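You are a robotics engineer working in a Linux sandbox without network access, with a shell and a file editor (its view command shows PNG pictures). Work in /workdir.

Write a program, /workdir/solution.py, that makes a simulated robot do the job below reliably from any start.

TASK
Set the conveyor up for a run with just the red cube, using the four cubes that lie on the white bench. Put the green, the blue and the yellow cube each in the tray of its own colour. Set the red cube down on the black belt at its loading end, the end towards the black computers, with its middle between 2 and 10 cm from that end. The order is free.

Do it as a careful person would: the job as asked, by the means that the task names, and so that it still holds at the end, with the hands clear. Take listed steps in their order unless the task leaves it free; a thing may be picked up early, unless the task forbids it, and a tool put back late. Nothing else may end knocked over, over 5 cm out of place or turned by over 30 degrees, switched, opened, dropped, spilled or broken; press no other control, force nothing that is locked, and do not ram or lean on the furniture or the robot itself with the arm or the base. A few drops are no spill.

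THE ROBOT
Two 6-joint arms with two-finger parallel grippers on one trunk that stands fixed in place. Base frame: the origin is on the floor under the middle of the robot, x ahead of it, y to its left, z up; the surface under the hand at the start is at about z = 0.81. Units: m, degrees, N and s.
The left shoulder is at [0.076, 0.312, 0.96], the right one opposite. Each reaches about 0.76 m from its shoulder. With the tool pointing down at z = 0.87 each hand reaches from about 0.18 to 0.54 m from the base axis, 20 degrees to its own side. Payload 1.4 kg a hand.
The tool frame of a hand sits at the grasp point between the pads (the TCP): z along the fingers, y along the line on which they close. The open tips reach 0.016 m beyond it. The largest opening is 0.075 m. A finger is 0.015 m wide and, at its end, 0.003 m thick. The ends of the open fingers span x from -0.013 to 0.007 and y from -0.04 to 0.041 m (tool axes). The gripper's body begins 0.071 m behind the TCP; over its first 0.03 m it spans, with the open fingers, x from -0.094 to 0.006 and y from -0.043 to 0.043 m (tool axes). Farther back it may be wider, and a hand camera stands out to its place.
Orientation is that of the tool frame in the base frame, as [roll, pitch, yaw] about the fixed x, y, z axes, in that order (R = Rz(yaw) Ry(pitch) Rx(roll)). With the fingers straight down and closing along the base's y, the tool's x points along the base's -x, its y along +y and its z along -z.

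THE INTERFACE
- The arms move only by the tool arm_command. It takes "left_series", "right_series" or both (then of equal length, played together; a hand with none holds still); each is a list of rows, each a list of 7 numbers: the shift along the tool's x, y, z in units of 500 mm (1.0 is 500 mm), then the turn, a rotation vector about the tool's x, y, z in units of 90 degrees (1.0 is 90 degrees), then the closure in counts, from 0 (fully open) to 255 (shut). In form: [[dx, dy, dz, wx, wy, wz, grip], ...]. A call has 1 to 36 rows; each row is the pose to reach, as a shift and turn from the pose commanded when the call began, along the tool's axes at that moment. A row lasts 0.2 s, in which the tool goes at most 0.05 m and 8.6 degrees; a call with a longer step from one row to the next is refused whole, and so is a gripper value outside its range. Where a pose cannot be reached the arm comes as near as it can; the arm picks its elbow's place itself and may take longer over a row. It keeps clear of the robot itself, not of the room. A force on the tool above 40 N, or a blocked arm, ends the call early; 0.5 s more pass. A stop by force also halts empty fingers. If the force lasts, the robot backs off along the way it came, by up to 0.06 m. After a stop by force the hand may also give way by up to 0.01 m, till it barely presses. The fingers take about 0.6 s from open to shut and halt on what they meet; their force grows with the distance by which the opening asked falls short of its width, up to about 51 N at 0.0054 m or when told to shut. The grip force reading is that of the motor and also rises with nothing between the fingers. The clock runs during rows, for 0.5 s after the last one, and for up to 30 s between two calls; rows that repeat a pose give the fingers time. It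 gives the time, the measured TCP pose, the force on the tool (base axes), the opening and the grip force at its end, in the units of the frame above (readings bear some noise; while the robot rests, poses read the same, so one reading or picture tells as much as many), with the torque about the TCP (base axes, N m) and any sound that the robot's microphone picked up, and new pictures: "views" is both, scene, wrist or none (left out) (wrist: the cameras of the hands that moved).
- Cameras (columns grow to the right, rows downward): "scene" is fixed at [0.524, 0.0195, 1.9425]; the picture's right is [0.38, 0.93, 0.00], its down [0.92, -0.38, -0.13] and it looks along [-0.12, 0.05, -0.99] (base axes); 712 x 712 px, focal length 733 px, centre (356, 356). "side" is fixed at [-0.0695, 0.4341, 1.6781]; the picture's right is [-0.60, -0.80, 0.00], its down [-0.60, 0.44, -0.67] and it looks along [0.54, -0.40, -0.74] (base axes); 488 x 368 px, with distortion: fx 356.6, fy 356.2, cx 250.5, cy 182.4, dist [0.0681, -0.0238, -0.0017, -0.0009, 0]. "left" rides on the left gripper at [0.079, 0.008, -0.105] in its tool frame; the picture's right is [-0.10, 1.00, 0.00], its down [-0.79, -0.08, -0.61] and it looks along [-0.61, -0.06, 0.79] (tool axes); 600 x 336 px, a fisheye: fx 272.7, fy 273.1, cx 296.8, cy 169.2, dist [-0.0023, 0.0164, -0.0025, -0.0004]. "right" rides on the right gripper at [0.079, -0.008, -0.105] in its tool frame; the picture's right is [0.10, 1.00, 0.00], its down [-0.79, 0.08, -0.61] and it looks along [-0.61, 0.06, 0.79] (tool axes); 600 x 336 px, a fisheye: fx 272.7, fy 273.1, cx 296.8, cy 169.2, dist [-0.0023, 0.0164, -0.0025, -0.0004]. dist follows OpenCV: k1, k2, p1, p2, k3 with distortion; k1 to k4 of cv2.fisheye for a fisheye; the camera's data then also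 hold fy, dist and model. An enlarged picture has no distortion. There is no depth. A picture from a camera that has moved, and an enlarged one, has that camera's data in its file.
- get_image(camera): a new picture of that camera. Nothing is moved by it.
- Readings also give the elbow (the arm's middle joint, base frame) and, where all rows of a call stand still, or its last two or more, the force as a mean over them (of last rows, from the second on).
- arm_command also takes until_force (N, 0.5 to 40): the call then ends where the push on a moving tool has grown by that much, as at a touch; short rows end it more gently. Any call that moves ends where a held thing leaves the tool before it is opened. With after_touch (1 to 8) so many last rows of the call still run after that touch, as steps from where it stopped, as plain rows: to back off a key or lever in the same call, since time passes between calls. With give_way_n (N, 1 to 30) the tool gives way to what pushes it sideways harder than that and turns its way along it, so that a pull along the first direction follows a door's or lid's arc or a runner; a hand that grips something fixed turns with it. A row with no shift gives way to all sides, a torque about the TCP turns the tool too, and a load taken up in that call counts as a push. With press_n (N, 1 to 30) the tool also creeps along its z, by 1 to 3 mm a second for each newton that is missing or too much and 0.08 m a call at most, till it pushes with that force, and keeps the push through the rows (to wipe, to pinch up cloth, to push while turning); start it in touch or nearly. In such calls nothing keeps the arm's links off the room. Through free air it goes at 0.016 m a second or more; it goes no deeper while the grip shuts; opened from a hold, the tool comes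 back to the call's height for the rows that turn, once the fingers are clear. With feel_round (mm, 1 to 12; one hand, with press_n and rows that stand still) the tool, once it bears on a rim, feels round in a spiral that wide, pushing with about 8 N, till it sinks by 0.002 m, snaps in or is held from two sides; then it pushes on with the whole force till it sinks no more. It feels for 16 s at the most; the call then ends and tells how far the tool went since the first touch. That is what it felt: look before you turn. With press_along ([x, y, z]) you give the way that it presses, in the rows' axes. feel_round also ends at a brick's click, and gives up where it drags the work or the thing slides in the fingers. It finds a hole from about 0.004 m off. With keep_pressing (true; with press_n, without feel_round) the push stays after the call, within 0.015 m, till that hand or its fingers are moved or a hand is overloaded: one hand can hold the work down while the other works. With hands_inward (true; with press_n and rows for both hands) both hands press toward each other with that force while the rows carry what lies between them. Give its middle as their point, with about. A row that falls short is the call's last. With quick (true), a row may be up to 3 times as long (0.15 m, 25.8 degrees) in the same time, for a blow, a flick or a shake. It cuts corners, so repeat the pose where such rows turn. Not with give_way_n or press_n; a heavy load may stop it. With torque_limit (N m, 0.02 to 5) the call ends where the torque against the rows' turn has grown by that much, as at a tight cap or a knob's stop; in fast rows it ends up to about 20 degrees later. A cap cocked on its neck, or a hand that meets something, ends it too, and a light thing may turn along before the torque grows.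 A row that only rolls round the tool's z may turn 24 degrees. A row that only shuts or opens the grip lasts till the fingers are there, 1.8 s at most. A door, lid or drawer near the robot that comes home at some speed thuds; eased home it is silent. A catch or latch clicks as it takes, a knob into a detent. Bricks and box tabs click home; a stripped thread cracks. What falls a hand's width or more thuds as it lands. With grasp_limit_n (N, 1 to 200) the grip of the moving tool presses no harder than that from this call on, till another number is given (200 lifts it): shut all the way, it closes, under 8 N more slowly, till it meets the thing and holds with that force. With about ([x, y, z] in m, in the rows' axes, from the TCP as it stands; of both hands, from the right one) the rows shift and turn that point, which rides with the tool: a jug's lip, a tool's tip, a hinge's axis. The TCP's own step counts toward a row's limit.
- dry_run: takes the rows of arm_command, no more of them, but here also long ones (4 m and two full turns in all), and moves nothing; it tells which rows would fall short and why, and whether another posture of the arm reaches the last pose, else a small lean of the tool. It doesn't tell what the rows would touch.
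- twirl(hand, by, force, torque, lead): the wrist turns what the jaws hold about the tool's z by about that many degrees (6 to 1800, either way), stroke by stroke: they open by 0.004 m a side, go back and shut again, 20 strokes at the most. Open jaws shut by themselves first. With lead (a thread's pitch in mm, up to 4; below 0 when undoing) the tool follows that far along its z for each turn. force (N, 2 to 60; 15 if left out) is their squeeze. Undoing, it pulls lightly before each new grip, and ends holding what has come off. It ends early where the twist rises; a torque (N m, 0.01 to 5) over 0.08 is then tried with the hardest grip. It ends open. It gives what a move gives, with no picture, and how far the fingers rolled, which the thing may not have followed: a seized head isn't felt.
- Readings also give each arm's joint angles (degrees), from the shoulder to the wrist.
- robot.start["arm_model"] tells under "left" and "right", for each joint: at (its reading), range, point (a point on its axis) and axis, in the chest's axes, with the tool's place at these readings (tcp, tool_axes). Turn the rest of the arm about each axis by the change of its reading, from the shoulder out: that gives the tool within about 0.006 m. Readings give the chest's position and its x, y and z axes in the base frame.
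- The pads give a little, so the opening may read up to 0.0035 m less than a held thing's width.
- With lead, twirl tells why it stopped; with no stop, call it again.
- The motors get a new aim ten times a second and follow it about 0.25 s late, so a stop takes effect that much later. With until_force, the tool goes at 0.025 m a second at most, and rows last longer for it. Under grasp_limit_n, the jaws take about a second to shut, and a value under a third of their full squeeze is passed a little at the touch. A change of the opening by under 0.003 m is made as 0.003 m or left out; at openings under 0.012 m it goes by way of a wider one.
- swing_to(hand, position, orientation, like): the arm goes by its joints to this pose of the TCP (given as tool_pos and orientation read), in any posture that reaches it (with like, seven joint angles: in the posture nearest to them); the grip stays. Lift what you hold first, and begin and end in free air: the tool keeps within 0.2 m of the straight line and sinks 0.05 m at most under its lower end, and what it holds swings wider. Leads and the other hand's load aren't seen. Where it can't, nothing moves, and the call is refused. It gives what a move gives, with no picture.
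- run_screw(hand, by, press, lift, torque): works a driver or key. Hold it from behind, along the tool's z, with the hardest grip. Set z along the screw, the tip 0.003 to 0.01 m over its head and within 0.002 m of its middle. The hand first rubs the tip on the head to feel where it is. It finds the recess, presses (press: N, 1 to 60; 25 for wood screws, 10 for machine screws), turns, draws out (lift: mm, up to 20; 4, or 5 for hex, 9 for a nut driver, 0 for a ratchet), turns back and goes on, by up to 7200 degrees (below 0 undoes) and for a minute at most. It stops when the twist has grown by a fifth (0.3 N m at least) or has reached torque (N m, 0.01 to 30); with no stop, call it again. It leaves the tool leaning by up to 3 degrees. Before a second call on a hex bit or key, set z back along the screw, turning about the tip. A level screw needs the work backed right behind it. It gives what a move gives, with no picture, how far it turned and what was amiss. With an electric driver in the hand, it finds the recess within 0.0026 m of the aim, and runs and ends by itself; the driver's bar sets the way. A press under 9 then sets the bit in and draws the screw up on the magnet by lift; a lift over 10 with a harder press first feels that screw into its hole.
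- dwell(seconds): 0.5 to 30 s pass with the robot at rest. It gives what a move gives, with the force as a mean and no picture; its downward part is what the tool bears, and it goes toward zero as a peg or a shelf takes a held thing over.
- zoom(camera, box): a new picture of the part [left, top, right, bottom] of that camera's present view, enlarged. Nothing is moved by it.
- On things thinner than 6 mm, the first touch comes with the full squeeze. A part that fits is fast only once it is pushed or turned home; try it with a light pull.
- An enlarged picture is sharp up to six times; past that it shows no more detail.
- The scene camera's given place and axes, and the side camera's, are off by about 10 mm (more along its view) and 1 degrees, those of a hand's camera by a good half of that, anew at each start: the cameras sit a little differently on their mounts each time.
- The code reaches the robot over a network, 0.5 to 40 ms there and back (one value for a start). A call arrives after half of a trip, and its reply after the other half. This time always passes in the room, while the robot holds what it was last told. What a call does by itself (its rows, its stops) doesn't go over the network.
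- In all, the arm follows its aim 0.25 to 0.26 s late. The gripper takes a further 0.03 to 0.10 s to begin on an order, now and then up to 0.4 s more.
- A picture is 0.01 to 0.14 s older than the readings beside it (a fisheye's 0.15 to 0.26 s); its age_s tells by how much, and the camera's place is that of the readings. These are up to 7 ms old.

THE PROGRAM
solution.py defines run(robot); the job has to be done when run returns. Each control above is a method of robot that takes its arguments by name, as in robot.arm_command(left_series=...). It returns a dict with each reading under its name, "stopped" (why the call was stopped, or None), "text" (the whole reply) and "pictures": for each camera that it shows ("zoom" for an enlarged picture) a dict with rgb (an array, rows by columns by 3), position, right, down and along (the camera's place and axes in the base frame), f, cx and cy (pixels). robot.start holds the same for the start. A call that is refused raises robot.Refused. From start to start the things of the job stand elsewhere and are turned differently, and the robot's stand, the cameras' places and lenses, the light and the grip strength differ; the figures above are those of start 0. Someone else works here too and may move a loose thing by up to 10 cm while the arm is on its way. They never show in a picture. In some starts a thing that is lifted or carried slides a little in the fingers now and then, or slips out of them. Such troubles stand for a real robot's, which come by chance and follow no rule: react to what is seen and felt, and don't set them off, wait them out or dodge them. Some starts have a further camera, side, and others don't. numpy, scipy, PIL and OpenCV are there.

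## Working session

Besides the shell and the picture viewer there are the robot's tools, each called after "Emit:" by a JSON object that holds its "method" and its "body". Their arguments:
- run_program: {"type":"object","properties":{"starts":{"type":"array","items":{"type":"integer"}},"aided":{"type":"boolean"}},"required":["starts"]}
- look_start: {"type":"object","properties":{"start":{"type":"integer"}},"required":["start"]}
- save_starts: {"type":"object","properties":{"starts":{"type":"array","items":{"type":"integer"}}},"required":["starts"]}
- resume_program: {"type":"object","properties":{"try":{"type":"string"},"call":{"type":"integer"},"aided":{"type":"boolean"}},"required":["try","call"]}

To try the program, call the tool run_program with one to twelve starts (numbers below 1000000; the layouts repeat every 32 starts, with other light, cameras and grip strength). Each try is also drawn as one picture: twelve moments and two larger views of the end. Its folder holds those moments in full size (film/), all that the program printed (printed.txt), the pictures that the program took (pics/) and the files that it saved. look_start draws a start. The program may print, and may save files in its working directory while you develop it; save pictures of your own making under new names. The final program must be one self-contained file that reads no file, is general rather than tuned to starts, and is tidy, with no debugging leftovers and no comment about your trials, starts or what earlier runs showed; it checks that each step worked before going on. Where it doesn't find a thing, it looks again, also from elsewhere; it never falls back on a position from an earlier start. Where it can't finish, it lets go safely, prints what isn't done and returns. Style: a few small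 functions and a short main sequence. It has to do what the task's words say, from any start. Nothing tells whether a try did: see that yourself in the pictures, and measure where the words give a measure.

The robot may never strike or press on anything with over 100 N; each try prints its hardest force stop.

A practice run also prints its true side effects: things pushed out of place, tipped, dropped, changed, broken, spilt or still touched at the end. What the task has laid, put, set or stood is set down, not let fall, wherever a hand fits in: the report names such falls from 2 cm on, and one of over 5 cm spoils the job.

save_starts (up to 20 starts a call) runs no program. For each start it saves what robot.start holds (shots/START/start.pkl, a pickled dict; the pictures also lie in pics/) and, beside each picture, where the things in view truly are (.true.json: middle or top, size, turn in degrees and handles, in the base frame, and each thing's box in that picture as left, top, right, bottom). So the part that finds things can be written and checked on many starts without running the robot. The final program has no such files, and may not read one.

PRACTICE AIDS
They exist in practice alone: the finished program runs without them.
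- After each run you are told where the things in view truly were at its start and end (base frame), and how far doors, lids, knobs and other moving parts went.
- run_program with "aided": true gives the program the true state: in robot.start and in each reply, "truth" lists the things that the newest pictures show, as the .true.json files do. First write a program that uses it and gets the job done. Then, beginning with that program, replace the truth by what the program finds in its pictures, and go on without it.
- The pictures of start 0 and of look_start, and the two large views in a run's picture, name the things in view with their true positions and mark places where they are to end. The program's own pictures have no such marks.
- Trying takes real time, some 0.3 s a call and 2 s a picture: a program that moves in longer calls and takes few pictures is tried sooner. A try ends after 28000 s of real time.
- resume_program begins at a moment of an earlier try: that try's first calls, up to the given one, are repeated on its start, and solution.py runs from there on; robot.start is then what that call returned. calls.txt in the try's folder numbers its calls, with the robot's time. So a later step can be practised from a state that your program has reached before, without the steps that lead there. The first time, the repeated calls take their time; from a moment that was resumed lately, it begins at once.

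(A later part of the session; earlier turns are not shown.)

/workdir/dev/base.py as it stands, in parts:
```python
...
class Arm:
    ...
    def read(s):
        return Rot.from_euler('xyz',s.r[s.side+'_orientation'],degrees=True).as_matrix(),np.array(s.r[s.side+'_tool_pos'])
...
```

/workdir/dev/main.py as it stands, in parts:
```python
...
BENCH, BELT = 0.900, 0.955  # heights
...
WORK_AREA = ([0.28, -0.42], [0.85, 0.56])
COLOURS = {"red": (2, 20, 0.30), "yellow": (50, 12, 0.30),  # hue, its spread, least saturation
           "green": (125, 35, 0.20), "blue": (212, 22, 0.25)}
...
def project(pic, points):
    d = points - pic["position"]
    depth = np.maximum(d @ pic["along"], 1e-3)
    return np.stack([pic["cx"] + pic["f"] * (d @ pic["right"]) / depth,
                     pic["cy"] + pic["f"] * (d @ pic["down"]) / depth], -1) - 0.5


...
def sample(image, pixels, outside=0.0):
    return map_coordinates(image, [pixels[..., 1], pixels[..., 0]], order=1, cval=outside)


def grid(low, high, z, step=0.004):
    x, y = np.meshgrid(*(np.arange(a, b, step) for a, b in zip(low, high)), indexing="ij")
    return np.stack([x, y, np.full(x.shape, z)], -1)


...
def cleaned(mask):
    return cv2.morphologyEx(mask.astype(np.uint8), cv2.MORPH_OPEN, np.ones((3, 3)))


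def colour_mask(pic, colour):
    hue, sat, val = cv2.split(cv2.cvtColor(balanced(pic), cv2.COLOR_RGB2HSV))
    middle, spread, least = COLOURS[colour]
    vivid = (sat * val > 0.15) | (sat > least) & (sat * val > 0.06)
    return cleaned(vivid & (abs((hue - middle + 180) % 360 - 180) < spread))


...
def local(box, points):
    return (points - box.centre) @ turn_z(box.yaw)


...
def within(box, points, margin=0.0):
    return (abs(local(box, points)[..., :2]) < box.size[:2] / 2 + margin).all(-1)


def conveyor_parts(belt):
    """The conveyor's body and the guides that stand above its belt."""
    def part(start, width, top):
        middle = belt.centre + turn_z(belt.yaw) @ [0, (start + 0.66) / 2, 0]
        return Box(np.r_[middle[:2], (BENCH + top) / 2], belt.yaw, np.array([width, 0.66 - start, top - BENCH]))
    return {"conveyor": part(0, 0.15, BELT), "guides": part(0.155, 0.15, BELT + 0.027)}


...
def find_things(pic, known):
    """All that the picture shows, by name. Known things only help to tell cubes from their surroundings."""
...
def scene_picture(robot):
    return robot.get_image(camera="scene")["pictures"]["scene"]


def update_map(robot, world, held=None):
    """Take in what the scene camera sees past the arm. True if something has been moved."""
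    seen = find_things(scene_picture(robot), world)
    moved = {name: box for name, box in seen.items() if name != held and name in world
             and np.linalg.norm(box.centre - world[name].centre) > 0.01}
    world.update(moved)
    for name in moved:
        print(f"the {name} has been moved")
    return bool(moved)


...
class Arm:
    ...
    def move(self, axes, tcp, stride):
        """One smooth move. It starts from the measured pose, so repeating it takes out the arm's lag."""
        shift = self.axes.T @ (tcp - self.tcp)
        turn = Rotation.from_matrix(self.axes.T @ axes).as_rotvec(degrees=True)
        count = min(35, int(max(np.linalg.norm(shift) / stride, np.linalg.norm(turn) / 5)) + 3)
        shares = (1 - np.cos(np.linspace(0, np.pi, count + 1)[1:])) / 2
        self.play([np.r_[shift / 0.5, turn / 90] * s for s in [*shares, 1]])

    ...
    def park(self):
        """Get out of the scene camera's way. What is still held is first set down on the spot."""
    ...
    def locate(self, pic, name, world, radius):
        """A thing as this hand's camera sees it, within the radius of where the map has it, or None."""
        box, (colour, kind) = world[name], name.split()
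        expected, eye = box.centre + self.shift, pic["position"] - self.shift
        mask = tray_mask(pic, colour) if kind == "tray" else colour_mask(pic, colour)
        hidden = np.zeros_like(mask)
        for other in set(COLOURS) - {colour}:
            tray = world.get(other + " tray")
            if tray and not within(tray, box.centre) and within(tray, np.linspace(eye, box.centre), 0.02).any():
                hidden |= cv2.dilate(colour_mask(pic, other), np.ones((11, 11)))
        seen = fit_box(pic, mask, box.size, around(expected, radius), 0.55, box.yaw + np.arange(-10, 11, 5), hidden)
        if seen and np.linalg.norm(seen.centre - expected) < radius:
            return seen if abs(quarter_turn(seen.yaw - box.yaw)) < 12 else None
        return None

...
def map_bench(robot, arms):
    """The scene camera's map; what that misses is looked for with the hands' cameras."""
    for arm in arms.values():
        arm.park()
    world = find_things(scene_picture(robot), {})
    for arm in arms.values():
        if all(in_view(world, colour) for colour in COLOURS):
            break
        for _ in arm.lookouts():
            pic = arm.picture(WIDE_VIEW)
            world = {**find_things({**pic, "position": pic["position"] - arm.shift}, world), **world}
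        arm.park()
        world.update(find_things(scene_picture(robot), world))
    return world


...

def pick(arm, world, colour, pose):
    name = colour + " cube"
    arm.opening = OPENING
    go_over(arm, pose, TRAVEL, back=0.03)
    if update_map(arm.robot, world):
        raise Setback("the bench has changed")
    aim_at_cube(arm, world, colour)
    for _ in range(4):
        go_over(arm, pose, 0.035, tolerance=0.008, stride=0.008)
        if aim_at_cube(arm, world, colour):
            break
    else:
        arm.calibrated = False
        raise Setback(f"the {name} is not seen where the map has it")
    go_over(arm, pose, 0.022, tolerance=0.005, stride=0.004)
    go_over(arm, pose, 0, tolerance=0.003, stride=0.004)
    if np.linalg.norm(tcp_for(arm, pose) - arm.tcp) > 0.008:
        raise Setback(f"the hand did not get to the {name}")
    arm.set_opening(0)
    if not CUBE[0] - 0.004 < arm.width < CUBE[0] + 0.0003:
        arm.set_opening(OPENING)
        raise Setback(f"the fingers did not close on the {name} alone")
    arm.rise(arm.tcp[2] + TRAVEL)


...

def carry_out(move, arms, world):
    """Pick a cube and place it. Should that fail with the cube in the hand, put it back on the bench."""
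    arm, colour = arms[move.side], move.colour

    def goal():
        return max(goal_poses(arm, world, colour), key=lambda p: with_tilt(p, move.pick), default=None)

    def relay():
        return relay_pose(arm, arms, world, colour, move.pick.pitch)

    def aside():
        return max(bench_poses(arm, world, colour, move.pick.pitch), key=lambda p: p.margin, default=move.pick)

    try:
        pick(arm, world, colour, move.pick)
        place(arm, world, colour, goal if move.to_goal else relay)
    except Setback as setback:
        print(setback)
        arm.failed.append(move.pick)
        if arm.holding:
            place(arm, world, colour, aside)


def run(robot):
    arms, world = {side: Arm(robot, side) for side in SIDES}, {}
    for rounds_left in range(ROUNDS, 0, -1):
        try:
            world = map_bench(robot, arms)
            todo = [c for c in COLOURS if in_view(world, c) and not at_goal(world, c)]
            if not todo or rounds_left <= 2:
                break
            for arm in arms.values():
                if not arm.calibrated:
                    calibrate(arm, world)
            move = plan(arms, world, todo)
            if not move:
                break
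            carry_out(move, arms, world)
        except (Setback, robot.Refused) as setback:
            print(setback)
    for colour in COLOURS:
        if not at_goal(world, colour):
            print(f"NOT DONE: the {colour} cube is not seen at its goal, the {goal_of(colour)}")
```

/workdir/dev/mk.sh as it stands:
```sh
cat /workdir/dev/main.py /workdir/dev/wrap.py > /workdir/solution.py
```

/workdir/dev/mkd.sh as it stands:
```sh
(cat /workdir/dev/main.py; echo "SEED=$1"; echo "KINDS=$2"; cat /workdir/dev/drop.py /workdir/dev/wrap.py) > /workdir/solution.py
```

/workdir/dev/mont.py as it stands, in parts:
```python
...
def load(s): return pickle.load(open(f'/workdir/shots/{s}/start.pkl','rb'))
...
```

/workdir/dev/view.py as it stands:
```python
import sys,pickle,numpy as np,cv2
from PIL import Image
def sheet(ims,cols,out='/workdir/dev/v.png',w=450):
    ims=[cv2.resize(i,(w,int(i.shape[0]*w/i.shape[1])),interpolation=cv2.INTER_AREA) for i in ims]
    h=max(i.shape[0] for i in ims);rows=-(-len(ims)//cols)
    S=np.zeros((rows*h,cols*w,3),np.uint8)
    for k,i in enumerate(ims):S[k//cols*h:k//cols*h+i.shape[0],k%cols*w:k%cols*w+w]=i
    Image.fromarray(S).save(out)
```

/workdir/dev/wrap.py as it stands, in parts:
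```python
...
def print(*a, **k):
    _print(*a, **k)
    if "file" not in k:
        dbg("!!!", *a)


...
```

```bash
cd /workdir/dev; cat > t5.py <<'E'
from main import *
import pickle
from view import sheet
ims=[]
for run,n in (('009_start6',171),('015_start17',44),('014_start18',88),('030_start245',67),('030_start245',15),('014_start10',65)):
    L=pickle.load(open(f'/workdir/runs/{run}/log.pkl','rb'))
    before=[e for e in L if e[1]=='get_image' and e[2].startswith('map_bench') and e[0]<n][-1][4]['pictures']['scene']
    after=[e for e in L if e[0]==n][0][4]['pictures']['scene']
    im=after['rgb'].copy()
    for c in COLOURS:
        m=cleaned(colour_mask(after, c) > cv2.dilate(colour_mask(before, c), np.ones((9, 9))))
        if m.any():print(run,c,m.sum())
        im[m>0]=(255,0,255)
    ims.append(im)
sheet(ims,3,w=500)
E
python3 t5.py
```

```text
009_start6 yellow 1204
015_start17 red 16
015_start17 green 39
014_start18 green 63
030_start245 yellow 24
030_start245 blue 856
014_start10 green 1381
```

View /workdir/dev/v.png

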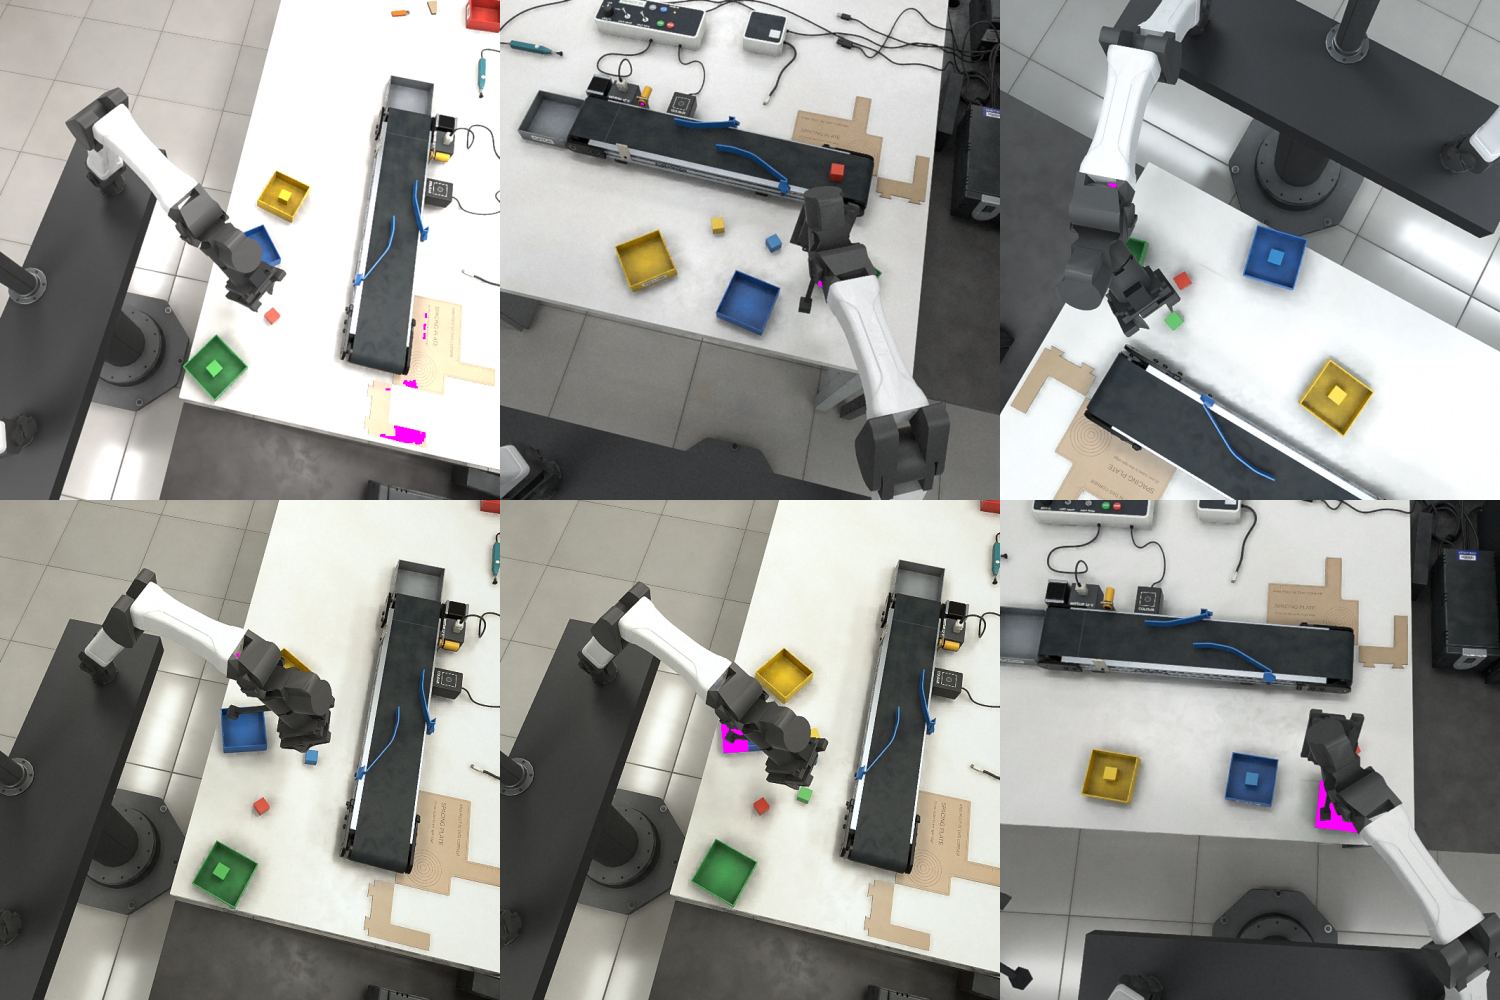

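```bash
cd /workdir/dev; python3 - <<'E'
s=open('main.py').read()
def rep(a,b):
    global s
    assert s.count(a)==1,a
    s=s.replace(a,b)
rep('''def update_map(robot, world, held=None):
    """Take in what the scene camera sees past the arm. True if something has been moved."""
''','''def has_changed(before, after, belt):
    """True if a colour has appeared in front of the conveyor, be it only a corner of a thing beside the arm."""
    bench = grid(*WORK_AREA, BENCH).reshape(-1, 3)
    fresh = sum(cleaned(colour_mask(after, c) > cv2.dilate(colour_mask(before, c), np.ones((9, 9)))) for c in COLOURS)
    return sample(fresh, project(after, bench[local(belt, bench)[:, 0] < -0.08])).sum() > 20


def update_map(robot, world, held):
    """Take in what the scene camera sees past the arm. True if something has been moved."""
''')
rep('world[name].centre) > 0.01}','world[name].centre) > 0.015}')
rep('''        for other in set(COLOURS) - {colour}:
            tray = world.get(other + " tray")
            if tray and not within(tray, box.centre) and within(tray, np.linspace(eye, box.centre), 0.02).any():
                hidden |= cv2.dilate(colour_mask(pic, other), np.ones((11, 11)))
''','''        for other, sort in itertools.product(set(COLOURS) - {colour}, ("cube", "tray")):
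            thing = world.get(f"{other} {sort}")
            if thing and not within(thing, box.centre) and within(thing, np.linspace(eye, box.centre), 0.02).any():
                hidden |= cv2.dilate(colour_mask(pic, other), np.ones((11, 11)))
''')
rep('''    """The scene camera's map; what that misses is looked for with the hands' cameras."""
    for arm in arms.values():
        arm.park()
    world = find_things(scene_picture(robot), {})
''','''    """The map and the scene picture that it stands on; what that misses is looked for with the hands' cameras."""
    for arm in arms.values():
        arm.park()
    scene = scene_picture(robot)
    world = find_things(scene, {})
''')
rep('''        world.update(find_things(scene_picture(robot), world))
    return world
''','''        scene = scene_picture(robot)
        world.update(find_things(scene, world))
    return world, scene
''')
rep('def pick(arm, world, colour, pose):','def pick(arm, world, scene, colour, pose):')
rep('    if update_map(arm.robot, world):\n','    if has_changed(scene, scene_picture(arm.robot), world["belt"]):\n')
rep('def carry_out(move, arms, world):','def carry_out(move, arms, world, scene):')
rep('pick(arm, world, colour, move.pick)','pick(arm, world, scene, colour, move.pick)')
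rep('            world = map_bench(robot, arms)','            world, scene = map_bench(robot, arms)')
rep('            carry_out(move, arms, world)','            carry_out(move, arms, world, scene)')
open('main.py','w').write(s)
E
cat t_low.py; cat t_relook.py
```

```text
from main import *
import pickle,glob,sys,re
from view import sheet
def looks(d):
    """(call, name, pic, centre, yaw, support, shift) of each cube look."""
    L={e[0]:e for e in pickle.load(open(d+'/log.pkl','rb'))};mount={};side=None
    for l in open(d+'/dbg.txt'):
        l=l.strip()
        if l[0].isdigit():
            n=int(l.split()[0]);where=L[n][2]
            if L[n][1]=='arm_command':side='left' if 'left_series' in L[n][3] else 'right';r=L[n][4]
        if l.startswith('> calibrate'):mount[side]=np.array(eval(re.findall(r'array\((.*?)\)',l)[1]))
        m=re.search(r'locate (\w+ \w+) (?:\[(.*?)\] (\d+) s([\d.]+) \[(.*)\]|None)',l)
        if m and 'aim_at' in where:
            pic=dict(L[n][4]['pictures']['zoom']);pic['position']=pic['position']+Rotation.from_euler('xyz',r[side+'_orientation'],degrees=True).as_matrix()@mount[side]
            yield (n,m[1],pic)+((np.array(m[2].split(),float),float(m[3]),float(m[4]),np.array(m[5].split(),float)) if m[2] else (None,0,0,None))
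if __name__=='__main__':
    ims=[]
    for d in sorted(sum((glob.glob(f'/workdir/runs/{a}*') for a in sys.argv[2:]),[])):
        for n,name,pic,c,yaw,s,sh in looks(d):
            if s<(float(sys.argv[1]) if 'cube' in name else 0.8):
                im=pic['rgb'].copy();m=colour_mask(pic,name.split()[0])
                cv2.drawContours(im,cv2.findContours(m,cv2.RETR_LIST,cv2.CHAIN_APPROX_NONE)[0],-1,(255,0,255),2)
                if c is not None:
                    px,w=outline(pic,CUBE if 'cube' in name else TRAY,np.array([[*(c*1000),yaw,0,0]]))
                    for p in px[0][w[0]>0]:cv2.circle(im,tuple(map(int,p)),3,(0,255,255),-1)
                cv2.putText(im,f'{d.split("start")[-1]} #{n} {s}',(10,580),0,1.3,(255,0,0),3);ims.append(im)
    print(len(ims));sheet(ims[:16],4,w=350)
# re-run the logged wrist looks with the present locate()
from main import *
from t_low import looks
import pickle,glob,sys,types
for d in sorted(sum((glob.glob(f'/workdir/runs/{a}*') for a in sys.argv[1:]),[])):
    L=pickle.load(open(d+'/log.pkl','rb'));o=''
    for n,name,pic,c,yaw,s,sh in looks(d):
        if s>(0.97 if 'cube' in name else 0.85) or c is None:continue
        e=[e for e in L if e[0]<n and e[1]=='get_image' and e[2].startswith(('map_bench','scene_pic'))][-1]
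        w=find_things(e[4]['pictures']['scene'],{})
        r=Arm.locate(types.SimpleNamespace(shift=sh),pic,name,w,0.03 if 'cube' in name else 0.11)
        o+=f"\n  #{n} {name} {s} {np.round(sh*1000)} -> "+(f"{r.support:.2f} {np.round((r.centre-w[name].centre)*1000)}" if r else 'None')
    print(d[-8:],o)
```

```bash
cd /workdir/dev; time python3 t_relook.py 030 025 015 014 2>&1 | grep -v "^.\{8\} $"; python3 t_low.py 0.9 030 025
```

```text
  #16 red cube 0.77 [  5. -14. -21.] -> 0.76 [  5. -14. -21.]
  #24 blue cube 0.96 [-20.  -6.  -5.] -> 0.96 [-20.  -6.  -5.]
  #26 blue cube 0.96 [-20.  -3.  -5.] -> 0.96 [-20.  -3.  -5.]
  #49 yellow cube 0.8 [-20.  -2.  -3.] -> 0.80 [-20.  -2.  -3.]
  #51 yellow cube 0.85 [-20.  -1.  -4.] -> 0.85 [-20.  -1.  -4.]
  #77 green cube 0.96 [-13.  20.  20.] -> 0.97 [-13.  20.  20.]
  #80 green cube 0.95 [-6. 21. 21.] -> 0.95 [-6. 21. 21.]
  #24 blue cube 0.93 [-19.  -5.  -5.] -> 0.93 [-19.  -5.  -5.]
  #26 blue cube 0.96 [-20.  -3.  -6.] -> 0.96 [-20.  -3.  -6.]
  #101 blue cube 0.68 [1. 5. 8.] -> 0.67 [0. 5. 9.]
  #103 blue cube 0.62 [-5.  7.  8.] -> 0.62 [-5.  7.  9.]
  #52 red cube 0.96 [-23.  13.  10.] -> 0.96 [-23.  13.  10.]
  #88 yellow tray 0.84 [-17.   7. -13.] -> 0.84 [-17.   7. -13.]
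  #41 blue cube 0.96 [11. 17.  2.] -> 0.96 [11. 17.  2.]
  #43 blue cube 0.91 [10. 19.  2.] -> 0.91 [10. 19.  1.]
  #16 green cube 0.87 [-1. 13.  2.] -> 0.79 [-1. 13.  2.]
  #18 green cube 0.87 [-1. 11.  1.] -> 0.79 [-1. 11.  1.]
  #93 blue cube 0.84 [ -3.  13. -13.] -> 0.84 [ -3.  13. -13.]
  #95 blue cube 0.74 [  4.  14. -12.] -> 0.74 [  4.  14. -12.]
  #71 green cube 0.88 [13. 15. 10.] -> 0.89 [13. 15. 10.]
  #45 yellow cube 0.58 [ 14.   5. -11.] -> 0.59 [ 0.  6. -1.]
  #47 yellow cube 0.64 [ 1. 11. -2.] -> 0.65 [ 2. 11. -2.]
  #50 yellow cube 0.63 [ 1.  9. -1.] -> 0.64 [ 1.  9. -1.]
  #19 blue cube 0.93 [ -6. -14.  -5.] -> 0.93 [ -6. -14.  -5.]
  #103 green cube 0.85 [-0. 14. 20.] -> 0.86 [-0. 14. 20.]
  #21 green cube 0.74 [ -2. -34.   0.] -> 0.74 [ -4. -35.  -0.]
  #27 green cube 0.75 [ -2. -37.   1.] -> 0.68 [ -4. -38.  -0.]
  #69 red cube 0.85 [16.  1.  0.] -> 0.85 [16.  1.  0.]
  #71 red cube 0.83 [16.  1.  0.] -> 0.83 [16.  1.  1.]
  #98 blue cube 0.77 [ 9. 16. -7.] -> 0.77 [ 9. 16. -7.]
17
real	0m29.575s
user	0m27.531s
sys	0m2.245s
```

View /workdir/dev/v.png

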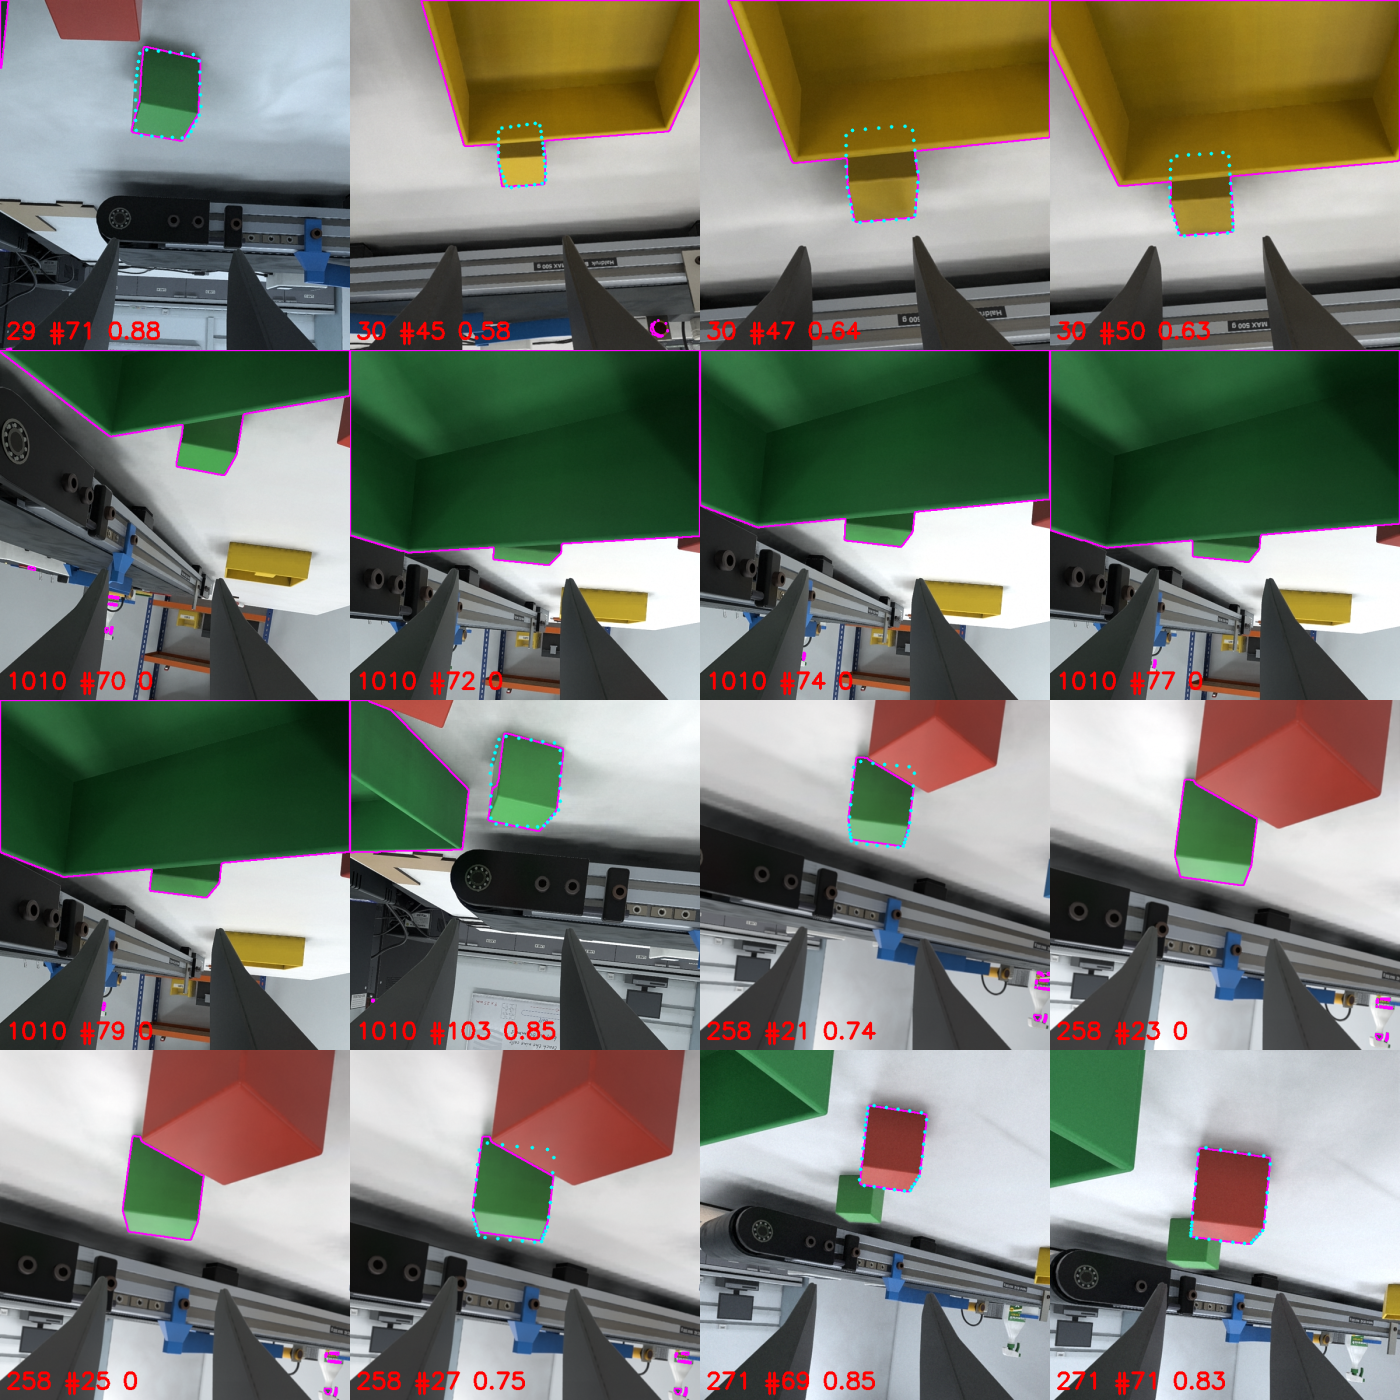

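```bash
cd /workdir/dev; python3 - <<'E'
s=open('main.py').read()
def rep(a,b):
    global s
    assert s.count(a)==1,a
    s=s.replace(a,b)
rep('''        for other, sort in itertools.product(set(COLOURS) - {colour}, ("cube", "tray")):
            thing = world.get(f"{other} {sort}")
            if thing and not within(thing, box.centre) and within(thing, np.linspace(eye, box.centre), 0.02).any():
''','''        for other, sort in itertools.product(set(COLOURS) - {colour}, ("cube", "tray")):
            if f"{other} {sort}" in world and in_the_way(world[f"{other} {sort}"], eye, box.centre):
''')
rep('''def conveyor_parts(belt):''','''def in_the_way(box, eye, point):
    return (box.centre - point) @ (eye - point) > 0 and within(box, np.linspace(eye, point), 0.02).any()


def conveyor_parts(belt):''')
open('main.py','w').write(s)
E
sed -i 's/ or c is None:continue/:continue\n        if c is None:\n            if "258" not in d:continue\n            sh=np.array([-2,-34,0])\/1000/' t_relook.py; python3 t_relook.py 030 025 015 014 2>&1 | grep "#" | awk '{a=$4; for(i=1;i<=NF;i++) if($i=="->") b=$(i+1); if (b=="None" || (a-b)^2>0.0008) print}'
```

```text
  #16 green cube 0.87 [-1. 13.  2.] -> 0.79 [-1. 13.  2.]
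  #18 green cube 0.87 [-1. 11.  1.] -> 0.79 [-1. 11.  1.]
  #23 green cube 0 [ -2. -34.   0.] -> 0.68 [ -4. -37.  -0.]
  #25 green cube 0 [ -2. -34.   0.] -> 0.68 [ -4. -38.  -0.]
  #27 green cube 0.75 [ -2. -37.   1.] -> 0.68 [ -4. -38.  -0.]
```

```bash
cd /workdir/dev; sh mk.sh; python3 -c "import main"; awk 'length>120{print FILENAME": "FNR": "length}' main.py
```

```text
(no output)
```

Emit:
{"method": "run_program", "body": {"starts": [1010,245,2016,2023,2030,2037,2044,2051,2058,2072]}}

```text
start 1010: the program ran to its end; ended at 254 s after 128 calls; force stops 0; side effects: none; picture: runs/031_start1010/film.png
truly, at the start (base frame, m): yellow cube middle [0.574, 0.201, 0.912], turned -171.0 degrees; yellow tray middle [0.583, 0.291, 0.916], turned 83.0 degrees; blue cube middle [0.574, 0.148, 0.912], turned 118.0 degrees; blue tray middle [0.42, 0.08, 0.916], turned -78.0 degrees; green cube middle [0.606, -0.026, 0.912], turned 161.0 degrees; green tray middle [0.563, -0.173, 0.916], turned -76.0 degrees; red cube middle [0.536, -0.048, 0.912], turned -30.0 degrees; belt loading end top [0.754, 0.003, 0.955], turned -92.0 degrees; stabiliser button middle [0.789, -0.353, 0.879], slid to -0.0 (shut 0.0, open 0.002); corner jig middle [0.814, -0.155, 0.901], turned -90.0 degrees; near computer button middle [0.758, -0.492, 1.048], slid to -0.0 (shut 0.0, open 0.002)
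truly, at the end (base frame, m): yellow cube middle [0.583, 0.287, 0.915], turned 172.0 degrees; yellow tray middle [0.586, 0.291, 0.916], turned 83.0 degrees; blue cube middle [0.419, 0.073, 0.915], turned -175.0 degrees; blue tray middle [0.42, 0.08, 0.916], turned -78.0 degrees; green cube middle [0.563, -0.173, 0.915], turned -165.0 degrees; green tray middle [0.568, -0.172, 0.916], turned -76.0 degrees; red cube middle [0.73, -0.011, 0.967], turned -64.0 degrees; belt loading end top [0.754, 0.003, 0.955], turned -91.0 degrees
truly, parts that move: stabiliser button slides from 0 (shut) to 2 (open) mm: -0 at the start, -0 to -0 on the way, -0 at the end; near computer button slides from 0 (shut) to 2 (open) mm: -0 at the start, -0 to -0 on the way, -0 at the end; pump button slides from 0 (shut) to 2 (open) mm: -0 at the start, -0 to -0 on the way, -0 at the end

start 245: the program ran to its end; ended at 243 s after 121 calls; force stops 0; side effects: none; picture: runs/031_start245/film.png
truly, at the start (base frame, m): yellow cube middle [0.584, 0.223, 0.912], turned -151.0 degrees; yellow tray middle [0.494, 0.357, 0.916], turned 147.0 degrees; blue cube middle [0.591, 0.173, 0.912], turned 95.0 degrees; blue tray middle [0.496, 0.213, 0.916], turned 107.0 degrees; green cube middle [0.592, 0.086, 0.912], turned -10.0 degrees; green tray middle [0.467, -0.106, 0.916], turned -106.0 degrees; red cube middle [0.509, 0.042, 0.912], turned 137.0 degrees; belt loading end top [0.754, 0.053, 0.955], turned -92.0 degrees; stabiliser button middle [0.789, -0.303, 0.879], slid to -0.0 (shut 0.0, open 0.002); near computer button middle [0.758, -0.442, 1.048], slid to -0.0 (shut 0.0, open 0.002); corner jig middle [0.814, -0.105, 0.901], turned -90.0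 degrees
truly, at the end (base frame, m): yellow cube middle [0.492, 0.357, 0.915], turned -129.0 degrees; yellow tray middle [0.494, 0.357, 0.916], turned 147.0 degrees; blue cube middle [0.493, 0.211, 0.915], turned 102.0 degrees; blue tray middle [0.496, 0.213, 0.916], turned 107.0 degrees; green cube middle [0.463, -0.105, 0.915], turned -18.0 degrees; green tray middle [0.467, -0.106, 0.916], turned -106.0 degrees; red cube middle [0.732, 0.035, 0.967], turned 162.0 degrees; belt loading end top [0.754, 0.053, 0.955], turned -91.0 degrees
truly, parts that move: stabiliser button slides from 0 (shut) to 2 (open) mm: -0 at the start, -0 to -0 on the way, -0 at the end; near computer button slides from 0 (shut) to 2 (open) mm: -0 at the start, -0 to -0 on the way, -0 at the end

start 2016: the program ran to its end; ended at 229 s after 113 calls; force stops 0; side effects: none; picture: runs/031_start2016/film.png
truly, at the start (base frame, m): yellow cube middle [0.518, 0.279, 0.912], turned 148.0 degrees; yellow tray middle [0.401, 0.216, 0.916], turned 18.0 degrees; blue cube middle [0.522, 0.2, 0.912], turned 108.0 degrees; blue tray middle [0.436, 0.078, 0.916], turned -95.0 degrees; green cube middle [0.492, -0.006, 0.912], turned -69.0 degrees; green tray middle [0.541, -0.105, 0.916], turned 6.0 degrees; red cube middle [0.437, -0.027, 0.912], turned -152.0 degrees; belt loading end top [0.704, 0.003, 0.955], turned -92.0 degrees; stabiliser button middle [0.739, -0.353, 0.879], slid to -0.0 (shut 0.0, open 0.002); corner jig middle [0.764, -0.155, 0.901], turned -90.0 degrees; near computer button middle [0.708, -0.492, 1.048], slid to -0.0 (shut 0.0, open 0.002)
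truly, at the end (base frame, m): yellow cube middle [0.394, 0.212, 0.915], turned -160.0 degrees; yellow tray middle [0.401, 0.216, 0.916], turned 18.0 degrees; blue cube middle [0.431, 0.079, 0.915], turned 87.0 degrees; blue tray middle [0.436, 0.078, 0.916], turned -95.0 degrees; green cube middle [0.536, -0.107, 0.915], turned -83.0 degrees; green tray middle [0.541, -0.105, 0.916], turned 6.0 degrees; red cube middle [0.695, -0.012, 0.967], turned -178.0 degrees; belt loading end top [0.704, 0.003, 0.955], turned -91.0 degrees
truly, parts that move: stabiliser button slides from 0 (shut) to 2 (open) mm: -0 at the start, -0 to -0 on the way, -0 at the end; near computer button slides from 0 (shut) to 2 (open) mm: -0 at the start, -0 to -0 on the way, -0 at the end

start 2023: the program ran to its end; ended at 234 s after 114 calls; force stops 0; side effects: none; picture: runs/031_start2023/film.png
truly, at the start (base frame, m): yellow cube middle [0.572, 0.256, 0.912], turned -136.0 degrees; yellow tray middle [0.454, 0.33, 0.916], turned 20.0 degrees; blue cube middle [0.581, 0.071, 0.912], turned 150.0 degrees; blue tray middle [0.489, 0.123, 0.916], turned 160.0 degrees; green cube middle [0.569, -0.001, 0.912], turned -10.0 degrees; green tray middle [0.476, -0.178, 0.916], turned -9.0 degrees; red cube middle [0.502, -0.02, 0.912], turned -73.0 degrees; belt loading end top [0.754, 0.003, 0.955], turned -92.0 degrees; stabiliser button middle [0.789, -0.353, 0.879], slid to -0.0 (shut 0.0, open 0.002); corner jig middle [0.814, -0.155, 0.901], turned -90.0 degrees; near computer button middle [0.758, -0.492, 1.048], slid to -0.0 (shut 0.0, open 0.002)
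truly, at the end (base frame, m): yellow cube middle [0.451, 0.33, 0.915], turned -71.0 degrees; yellow tray middle [0.454, 0.33, 0.916], turned 20.0 degrees; blue cube middle [0.49, 0.124, 0.915], turned 160.0 degrees; blue tray middle [0.491, 0.122, 0.916], turned 160.0 degrees; green cube middle [0.481, -0.176, 0.915], turned -10.0 degrees; green tray middle [0.476, -0.178, 0.916], turned -9.0 degrees; red cube middle [0.729, -0.004, 0.967], turned -67.0 degrees; belt loading end top [0.754, 0.003, 0.955], turned -91.0 degrees
truly, parts that move: stabiliser button slides from 0 (shut) to 2 (open) mm: -0 at the start, -0 to -0 on the way, -0 at the end; near computer button slides from 0 (shut) to 2 (open) mm: -0 at the start, -0 to -0 on the way, -0 at the end

start 2030: the program ran to its end; ended at 237 s after 117 calls; force stops 0; side effects: none; picture: runs/031_start2030/film.png
truly, at the start (base frame, m): yellow cube middle [0.593, 0.1, 0.912], turned 48.0 degrees; yellow tray middle [0.443, 0.317, 0.916], turned -17.0 degrees; blue cube middle [0.6, -0.008, 0.912], turned -137.0 degrees; blue tray middle [0.428, -0.027, 0.916], turned 95.0 degrees; green cube middle [0.592, -0.073, 0.912], turned 97.0 degrees; green tray middle [0.515, -0.239, 0.916], turned -2.0 degrees; red cube middle [0.509, -0.129, 0.912], turned -173.0 degrees; belt loading end top [0.754, -0.097, 0.955], turned -92.0 degrees
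truly, at the end (base frame, m): yellow cube middle [0.446, 0.321, 0.915], turned 71.0 degrees; yellow tray middle [0.445, 0.317, 0.916], turned -17.0 degrees; blue cube middle [0.431, -0.022, 0.915], turned -175.0 degrees; blue tray middle [0.432, -0.024, 0.916], turned 95.0 degrees; green cube middle [0.515, -0.239, 0.915], turned 91.0 degrees; green tray middle [0.52, -0.238, 0.916], turned -2.0 degrees; red cube middle [0.744, -0.114, 0.967], turned -164.0 degrees; belt loading end top [0.754, -0.097, 0.955], turned -91.0 degrees
truly, parts that move: stabiliser button slides from 0 (shut) to 2 (open) mm: -0 at the start, -0 to -0 on the way, -0 at the end; near computer button slides from 0 (shut) to 2 (open) mm: -0 at the start, -0 to -0 on the way, -0 at the end

start 2037: the program ran to its end; ended at 238 s after 118 calls; force stops 0; side effects: none; picture: runs/031_start2037/film.png
truly, at the start (base frame, m): yellow cube middle [0.584, 0.223, 0.912], turned -151.0 degrees; yellow tray middle [0.494, 0.357, 0.916], turned 147.0 degrees; blue cube middle [0.591, 0.173, 0.912], turned 95.0 degrees; blue tray middle [0.496, 0.213, 0.916], turned 107.0 degrees; green cube middle [0.592, 0.086, 0.912], turned -10.0 degrees; green tray middle [0.467, -0.106, 0.916], turned -106.0 degrees; red cube middle [0.509, 0.042, 0.912], turned 137.0 degrees; belt loading end top [0.754, 0.053, 0.955], turned -92.0 degrees; stabiliser button middle [0.789, -0.303, 0.879], slid to -0.0 (shut 0.0, open 0.002); near computer button middle [0.758, -0.442, 1.048], slid to -0.0 (shut 0.0, open 0.002); corner jig middle [0.814, -0.105, 0.901], turned -90.0 degrees
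truly, at the end (base frame, m): yellow cube middle [0.493, 0.359, 0.915], turned 148.0 degrees; yellow tray middle [0.494, 0.357, 0.916], turned 147.0 degrees; blue cube middle [0.494, 0.211, 0.915], turned 107.0 degrees; blue tray middle [0.496, 0.213, 0.916], turned 107.0 degrees; green cube middle [0.463, -0.105, 0.915], turned -18.0 degrees; green tray middle [0.467, -0.106, 0.916], turned -106.0 degrees; red cube middle [0.731, 0.043, 0.967], turned 162.0 degrees; belt loading end top [0.754, 0.053, 0.955], turned -91.0 degrees
truly, parts that move: stabiliser button slides from 0 (shut) to 2 (open) mm: -0 at the start, -0 to -0 on the way, -0 at the end; near computer button slides from 0 (shut) to 2 (open) mm: -0 at the start, -0 to -0 on the way, -0 at the end

start 2044: the program ran to its end; ended at 243 s after 117 calls; force stops 0; side effects: none; picture: runs/031_start2044/film.png
truly, at the start (base frame, m): yellow cube middle [0.596, 0.159, 0.912], turned 36.0 degrees; yellow tray middle [0.53, 0.307, 0.916], turned -18.0 degrees; blue cube middle [0.593, 0.057, 0.912], turned -31.0 degrees; blue tray middle [0.437, 0.069, 0.916], turned -119.0 degrees; green cube middle [0.608, 0.009, 0.912], turned 49.0 degrees; green tray middle [0.447, -0.163, 0.916], turned -68.0 degrees; red cube middle [0.531, -0.035, 0.912], turned 64.0 degrees; belt loading end top [0.754, 0.003, 0.955], turned -92.0 degrees; stabiliser button middle [0.789, -0.353, 0.879], slid to -0.0 (shut 0.0, open 0.002); corner jig middle [0.814, -0.155, 0.901], turned -90.0 degrees; near computer button middle [0.758, -0.492, 1.048], slid to -0.0 (shut 0.0, open 0.002)
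truly, at the end (base frame, m): yellow cube middle [0.528, 0.309, 0.915], turned 73.0 degrees; yellow tray middle [0.532, 0.307, 0.916], turned -18.0 degrees; blue cube middle [0.436, 0.071, 0.915], turned -30.0 degrees; blue tray middle [0.439, 0.068, 0.916], turned -119.0 degrees; green cube middle [0.457, -0.162, 0.915], turned 18.0 degrees; green tray middle [0.447, -0.163, 0.916], turned -68.0 degrees; red cube middle [0.734, -0.02, 0.967], turned 109.0 degrees; belt loading end top [0.754, 0.003, 0.955], turned -91.0 degrees
truly, parts that move: stabiliser button slides from 0 (shut) to 2 (open) mm: -0 at the start, -0 to -0 on the way, -0 at the end; near computer button slides from 0 (shut) to 2 (open) mm: -0 at the start, -0 to -0 on the way, -0 at the end

start 2051: the program ran to its end; ended at 238 s after 119 calls; force stops 0; side effects: none; picture: runs/031_start2051/film.png
truly, at the start (base frame, m): yellow cube middle [0.595, 0.253, 0.912], turned 106.0 degrees; yellow tray middle [0.493, 0.253, 0.916], turned 23.0 degrees; blue cube middle [0.593, 0.047, 0.912], turned 58.0 degrees; blue tray middle [0.45, 0.078, 0.916], turned 9.0 degrees; green cube middle [0.597, -0.019, 0.912], turned -157.0 degrees; green tray middle [0.592, -0.162, 0.916], turned -74.0 degrees; red cube middle [0.515, -0.05, 0.912], turned -14.0 degrees; belt loading end top [0.754, 0.003, 0.955], turned -92.0 degrees; corner jig middle [0.814, -0.155, 0.901], turned -90.0 degrees; near computer button middle [0.758, -0.492, 1.048], slid to -0.0 (shut 0.0, open 0.002)
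truly, at the end (base frame, m): yellow cube middle [0.496, 0.251, 0.915], turned 111.0 degrees; yellow tray middle [0.493, 0.253, 0.916], turned 23.0 degrees; blue cube middle [0.451, 0.071, 0.915], turned 96.0 degrees; blue tray middle [0.45, 0.078, 0.916], turned 9.0 degrees; green cube middle [0.592, -0.164, 0.915], turned -167.0 degrees; green tray middle [0.597, -0.161, 0.916], turned -74.0 degrees; red cube middle [0.726, -0.016, 0.967], turned 24.0 degrees; belt loading end top [0.754, 0.003, 0.955], turned -91.0 degrees
truly, parts that move: near computer button slides from 0 (shut) to 2 (open) mm: -0 at the start, -0 to -0 on the way, -0 at the end; stabiliser button slides from 0 (shut) to 2 (open) mm: -0 at the start, -0 to -0 on the way, -0 at the end

start 2058: the program ran to its end; ended at 240 s after 116 calls; force stops 0; side effects: none; picture: runs/031_start2058/film.png
truly, at the start (base frame, m): yellow cube middle [0.59, 0.157, 0.912], turned -99.0 degrees; yellow tray middle [0.476, 0.402, 0.916], turned 173.0 degrees; blue cube middle [0.586, 0.053, 0.912], turned 58.0 degrees; blue tray middle [0.485, 0.118, 0.916], turned -96.0 degrees; green cube middle [0.597, -0.024, 0.912], turned 179.0 degrees; green tray middle [0.463, -0.125, 0.916], turned -95.0 degrees; red cube middle [0.562, -0.086, 0.912], turned 24.0 degrees; belt loading end top [0.754, 0.003, 0.955], turned -92.0 degrees; corner jig middle [0.814, -0.155, 0.901], turned -90.0 degrees; near computer button middle [0.758, -0.492, 1.048], slid to -0.0 (shut 0.0, open 0.002)
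truly, at the end (base frame, m): yellow cube middle [0.479, 0.404, 0.915], turned -94.0 degrees; yellow tray middle [0.476, 0.402, 0.916], turned 173.0 degrees; blue cube middle [0.485, 0.117, 0.915], turned 85.0 degrees; blue tray middle [0.486, 0.118, 0.916], turned -96.0 degrees; green cube middle [0.467, -0.121, 0.915], turned 174.0 degrees; green tray middle [0.463, -0.125, 0.916], turned -95.0 degrees; red cube middle [0.735, -0.01, 0.967], turned 23.0 degrees; belt loading end top [0.754, 0.003, 0.955], turned -91.0 degrees
truly, parts that move: near computer button slides from 0 (shut) to 2 (open) mm: -0 at the start, -0 to -0 on the way, -0 at the end; stabiliser button slides from 0 (shut) to 2 (open) mm: -0 at the start, -0 to -0 on the way, -0 at the end; pump button slides from 0 (shut) to 2 (open) mm: -0 at the start, -0 to -0 on the way, -0 at the end

start 2072: the program ran to its end; ended at 244 s after 120 calls; force stops 0; side effects: none; picture: runs/031_start2072/film.png
truly, at the start (base frame, m): yellow cube middle [0.584, 0.125, 0.912], turned -66.0 degrees; yellow tray middle [0.467, 0.304, 0.916], turned -38.0 degrees; blue cube middle [0.569, -0.018, 0.912], turned 35.0 degrees; blue tray middle [0.475, 0.036, 0.916], turned -110.0 degrees; green cube middle [0.551, -0.074, 0.912], turned -16.0 degrees; green tray middle [0.6, -0.153, 0.916], turned 179.0 degrees; red cube middle [0.492, -0.1, 0.912], turned -30.0 degrees; belt loading end top [0.754, -0.047, 0.955], turned -92.0 degrees
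truly, at the end (base frame, m): yellow cube middle [0.466, 0.308, 0.915], turned -127.0 degrees; yellow tray middle [0.468, 0.304, 0.916], turned -38.0 degrees; blue cube middle [0.47, 0.032, 0.915], turned 70.0 degrees; blue tray middle [0.476, 0.037, 0.916], turned -110.0 degrees; green cube middle [0.593, -0.155, 0.915], turned -90.0 degrees; green tray middle [0.603, -0.152, 0.916], turned 179.0 degrees; red cube middle [0.723, -0.062, 0.967], turned -58.0 degrees; belt loading end top [0.754, -0.047, 0.955], turned -91.0 degrees
truly, parts that move: near computer button slides from 0 (shut) to 2 (open) mm: -0 at the start, -0 to -0 on the way, -0 at the end; stabiliser button slides from 0 (shut) to 2 (open) mm: -0 at the start, -0 to -0 on the way, -0 at the end
```

```bash
cd /workdir/dev; sh mkd.sh 0 '["wrong"]'; head -3 ../runs/031_start2058/calls.txt
```

```text
1 3.8 s arm_command
2 7.5 s arm_command
3 11.0 s arm_command
```

Emit:
{"method": "resume_program", "body": {"try": "031_start2058", "call": 1}}

```text
start 2058: the program ran to its end; ended at 279 s after 134 calls; force stops 0; side effects: none; picture: runs/032_start2058/film.png
truly, at the start (base frame, m): yellow cube middle [0.59, 0.157, 0.912], turned -99.0 degrees; yellow tray middle [0.476, 0.402, 0.916], turned 173.0 degrees; blue cube middle [0.586, 0.053, 0.912], turned 58.0 degrees; blue tray middle [0.485, 0.118, 0.916], turned -96.0 degrees; green cube middle [0.597, -0.024, 0.912], turned 179.0 degrees; green tray middle [0.463, -0.125, 0.916], turned -95.0 degrees; red cube middle [0.562, -0.086, 0.912], turned 24.0 degrees; belt loading end top [0.754, 0.003, 0.955], turned -92.0 degrees; corner jig middle [0.814, -0.155, 0.901], turned -90.0 degrees; near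 computer button middle [0.758, -0.492, 1.048], slid to -0.0 (shut 0.0, open 0.002)
truly, at the end (base frame, m): yellow cube middle [0.469, 0.403, 0.915], turned -95.0 degrees; yellow tray middle [0.476, 0.402, 0.916], turned 173.0 degrees; blue cube middle [0.484, 0.127, 0.915], turned 84.0 degrees; blue tray middle [0.486, 0.126, 0.916], turned -95.0 degrees; green cube middle [0.467, -0.131, 0.915], turned 172.0 degrees; green tray middle [0.462, -0.133, 0.916], turned -95.0 degrees; red cube middle [0.737, -0.009, 0.967], turned 24.0 degrees; belt loading end top [0.754, 0.003, 0.955], turned -91.0 degrees
truly, parts that move: near computer button slides from 0 (shut) to 2 (open) mm: -0 at the start, -0 to -0 on the way, -0 at the end; stabiliser button slides from 0 (shut) to 2 (open) mm: -0 at the start, -0 to -0 on the way, -0 at the end; pump button slides from 0 (shut) to 2 (open) mm: -0 at the start, -0 to -0 on the way, -0 at the end
TEST DROP yellow wrong at [0.47  0.106 1.   ]
```

Emit:
{"method": "resume_program", "body": {"try": "031_start2016", "call": 1}}

```text
start 2016: the program ran to its end; ended at 265 s after 129 calls; force stops 0; side effects: none; picture: runs/033_start2016/film.png
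truly, at the start (base frame, m): yellow cube middle [0.518, 0.279, 0.912], turned 148.0 degrees; yellow tray middle [0.401, 0.216, 0.916], turned 18.0 degrees; blue cube middle [0.522, 0.2, 0.912], turned 108.0 degrees; blue tray middle [0.436, 0.078, 0.916], turned -95.0 degrees; green cube middle [0.492, -0.006, 0.912], turned -69.0 degrees; green tray middle [0.541, -0.105, 0.916], turned 6.0 degrees; red cube middle [0.437, -0.027, 0.912], turned -152.0 degrees; belt loading end top [0.704, 0.003, 0.955], turned -92.0 degrees; stabiliser button middle [0.739, -0.353, 0.879], slid to -0.0 (shut 0.0, open 0.002); corner jig middle [0.764, -0.155, 0.901], turned -90.0 degrees; near computer button middle [0.708, -0.492, 1.048], slid to -0.0 (shut 0.0, open 0.002)
truly, at the end (base frame, m): yellow cube middle [0.397, 0.212, 0.915], turned -161.0 degrees; yellow tray middle [0.402, 0.216, 0.916], turned 18.0 degrees; blue cube middle [0.433, 0.078, 0.915], turned 175.0 degrees; blue tray middle [0.436, 0.078, 0.916], turned -95.0 degrees; green cube middle [0.536, -0.109, 0.915], turned -85.0 degrees; green tray middle [0.542, -0.105, 0.916], turned 6.0 degrees; red cube middle [0.694, -0.012, 0.967], turned -179.0 degrees; belt loading end top [0.704, 0.003, 0.955], turned -91.0 degrees
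truly, parts that move: stabiliser button slides from 0 (shut) to 2 (open) mm: -0 at the start, -0 to -0 on the way, -0 at the end; near computer button slides from 0 (shut) to 2 (open) mm: -0 at the start, -0 to -0 on the way, -0 at the end
TEST DROP blue wrong at [0.413 0.203 1.001]
```

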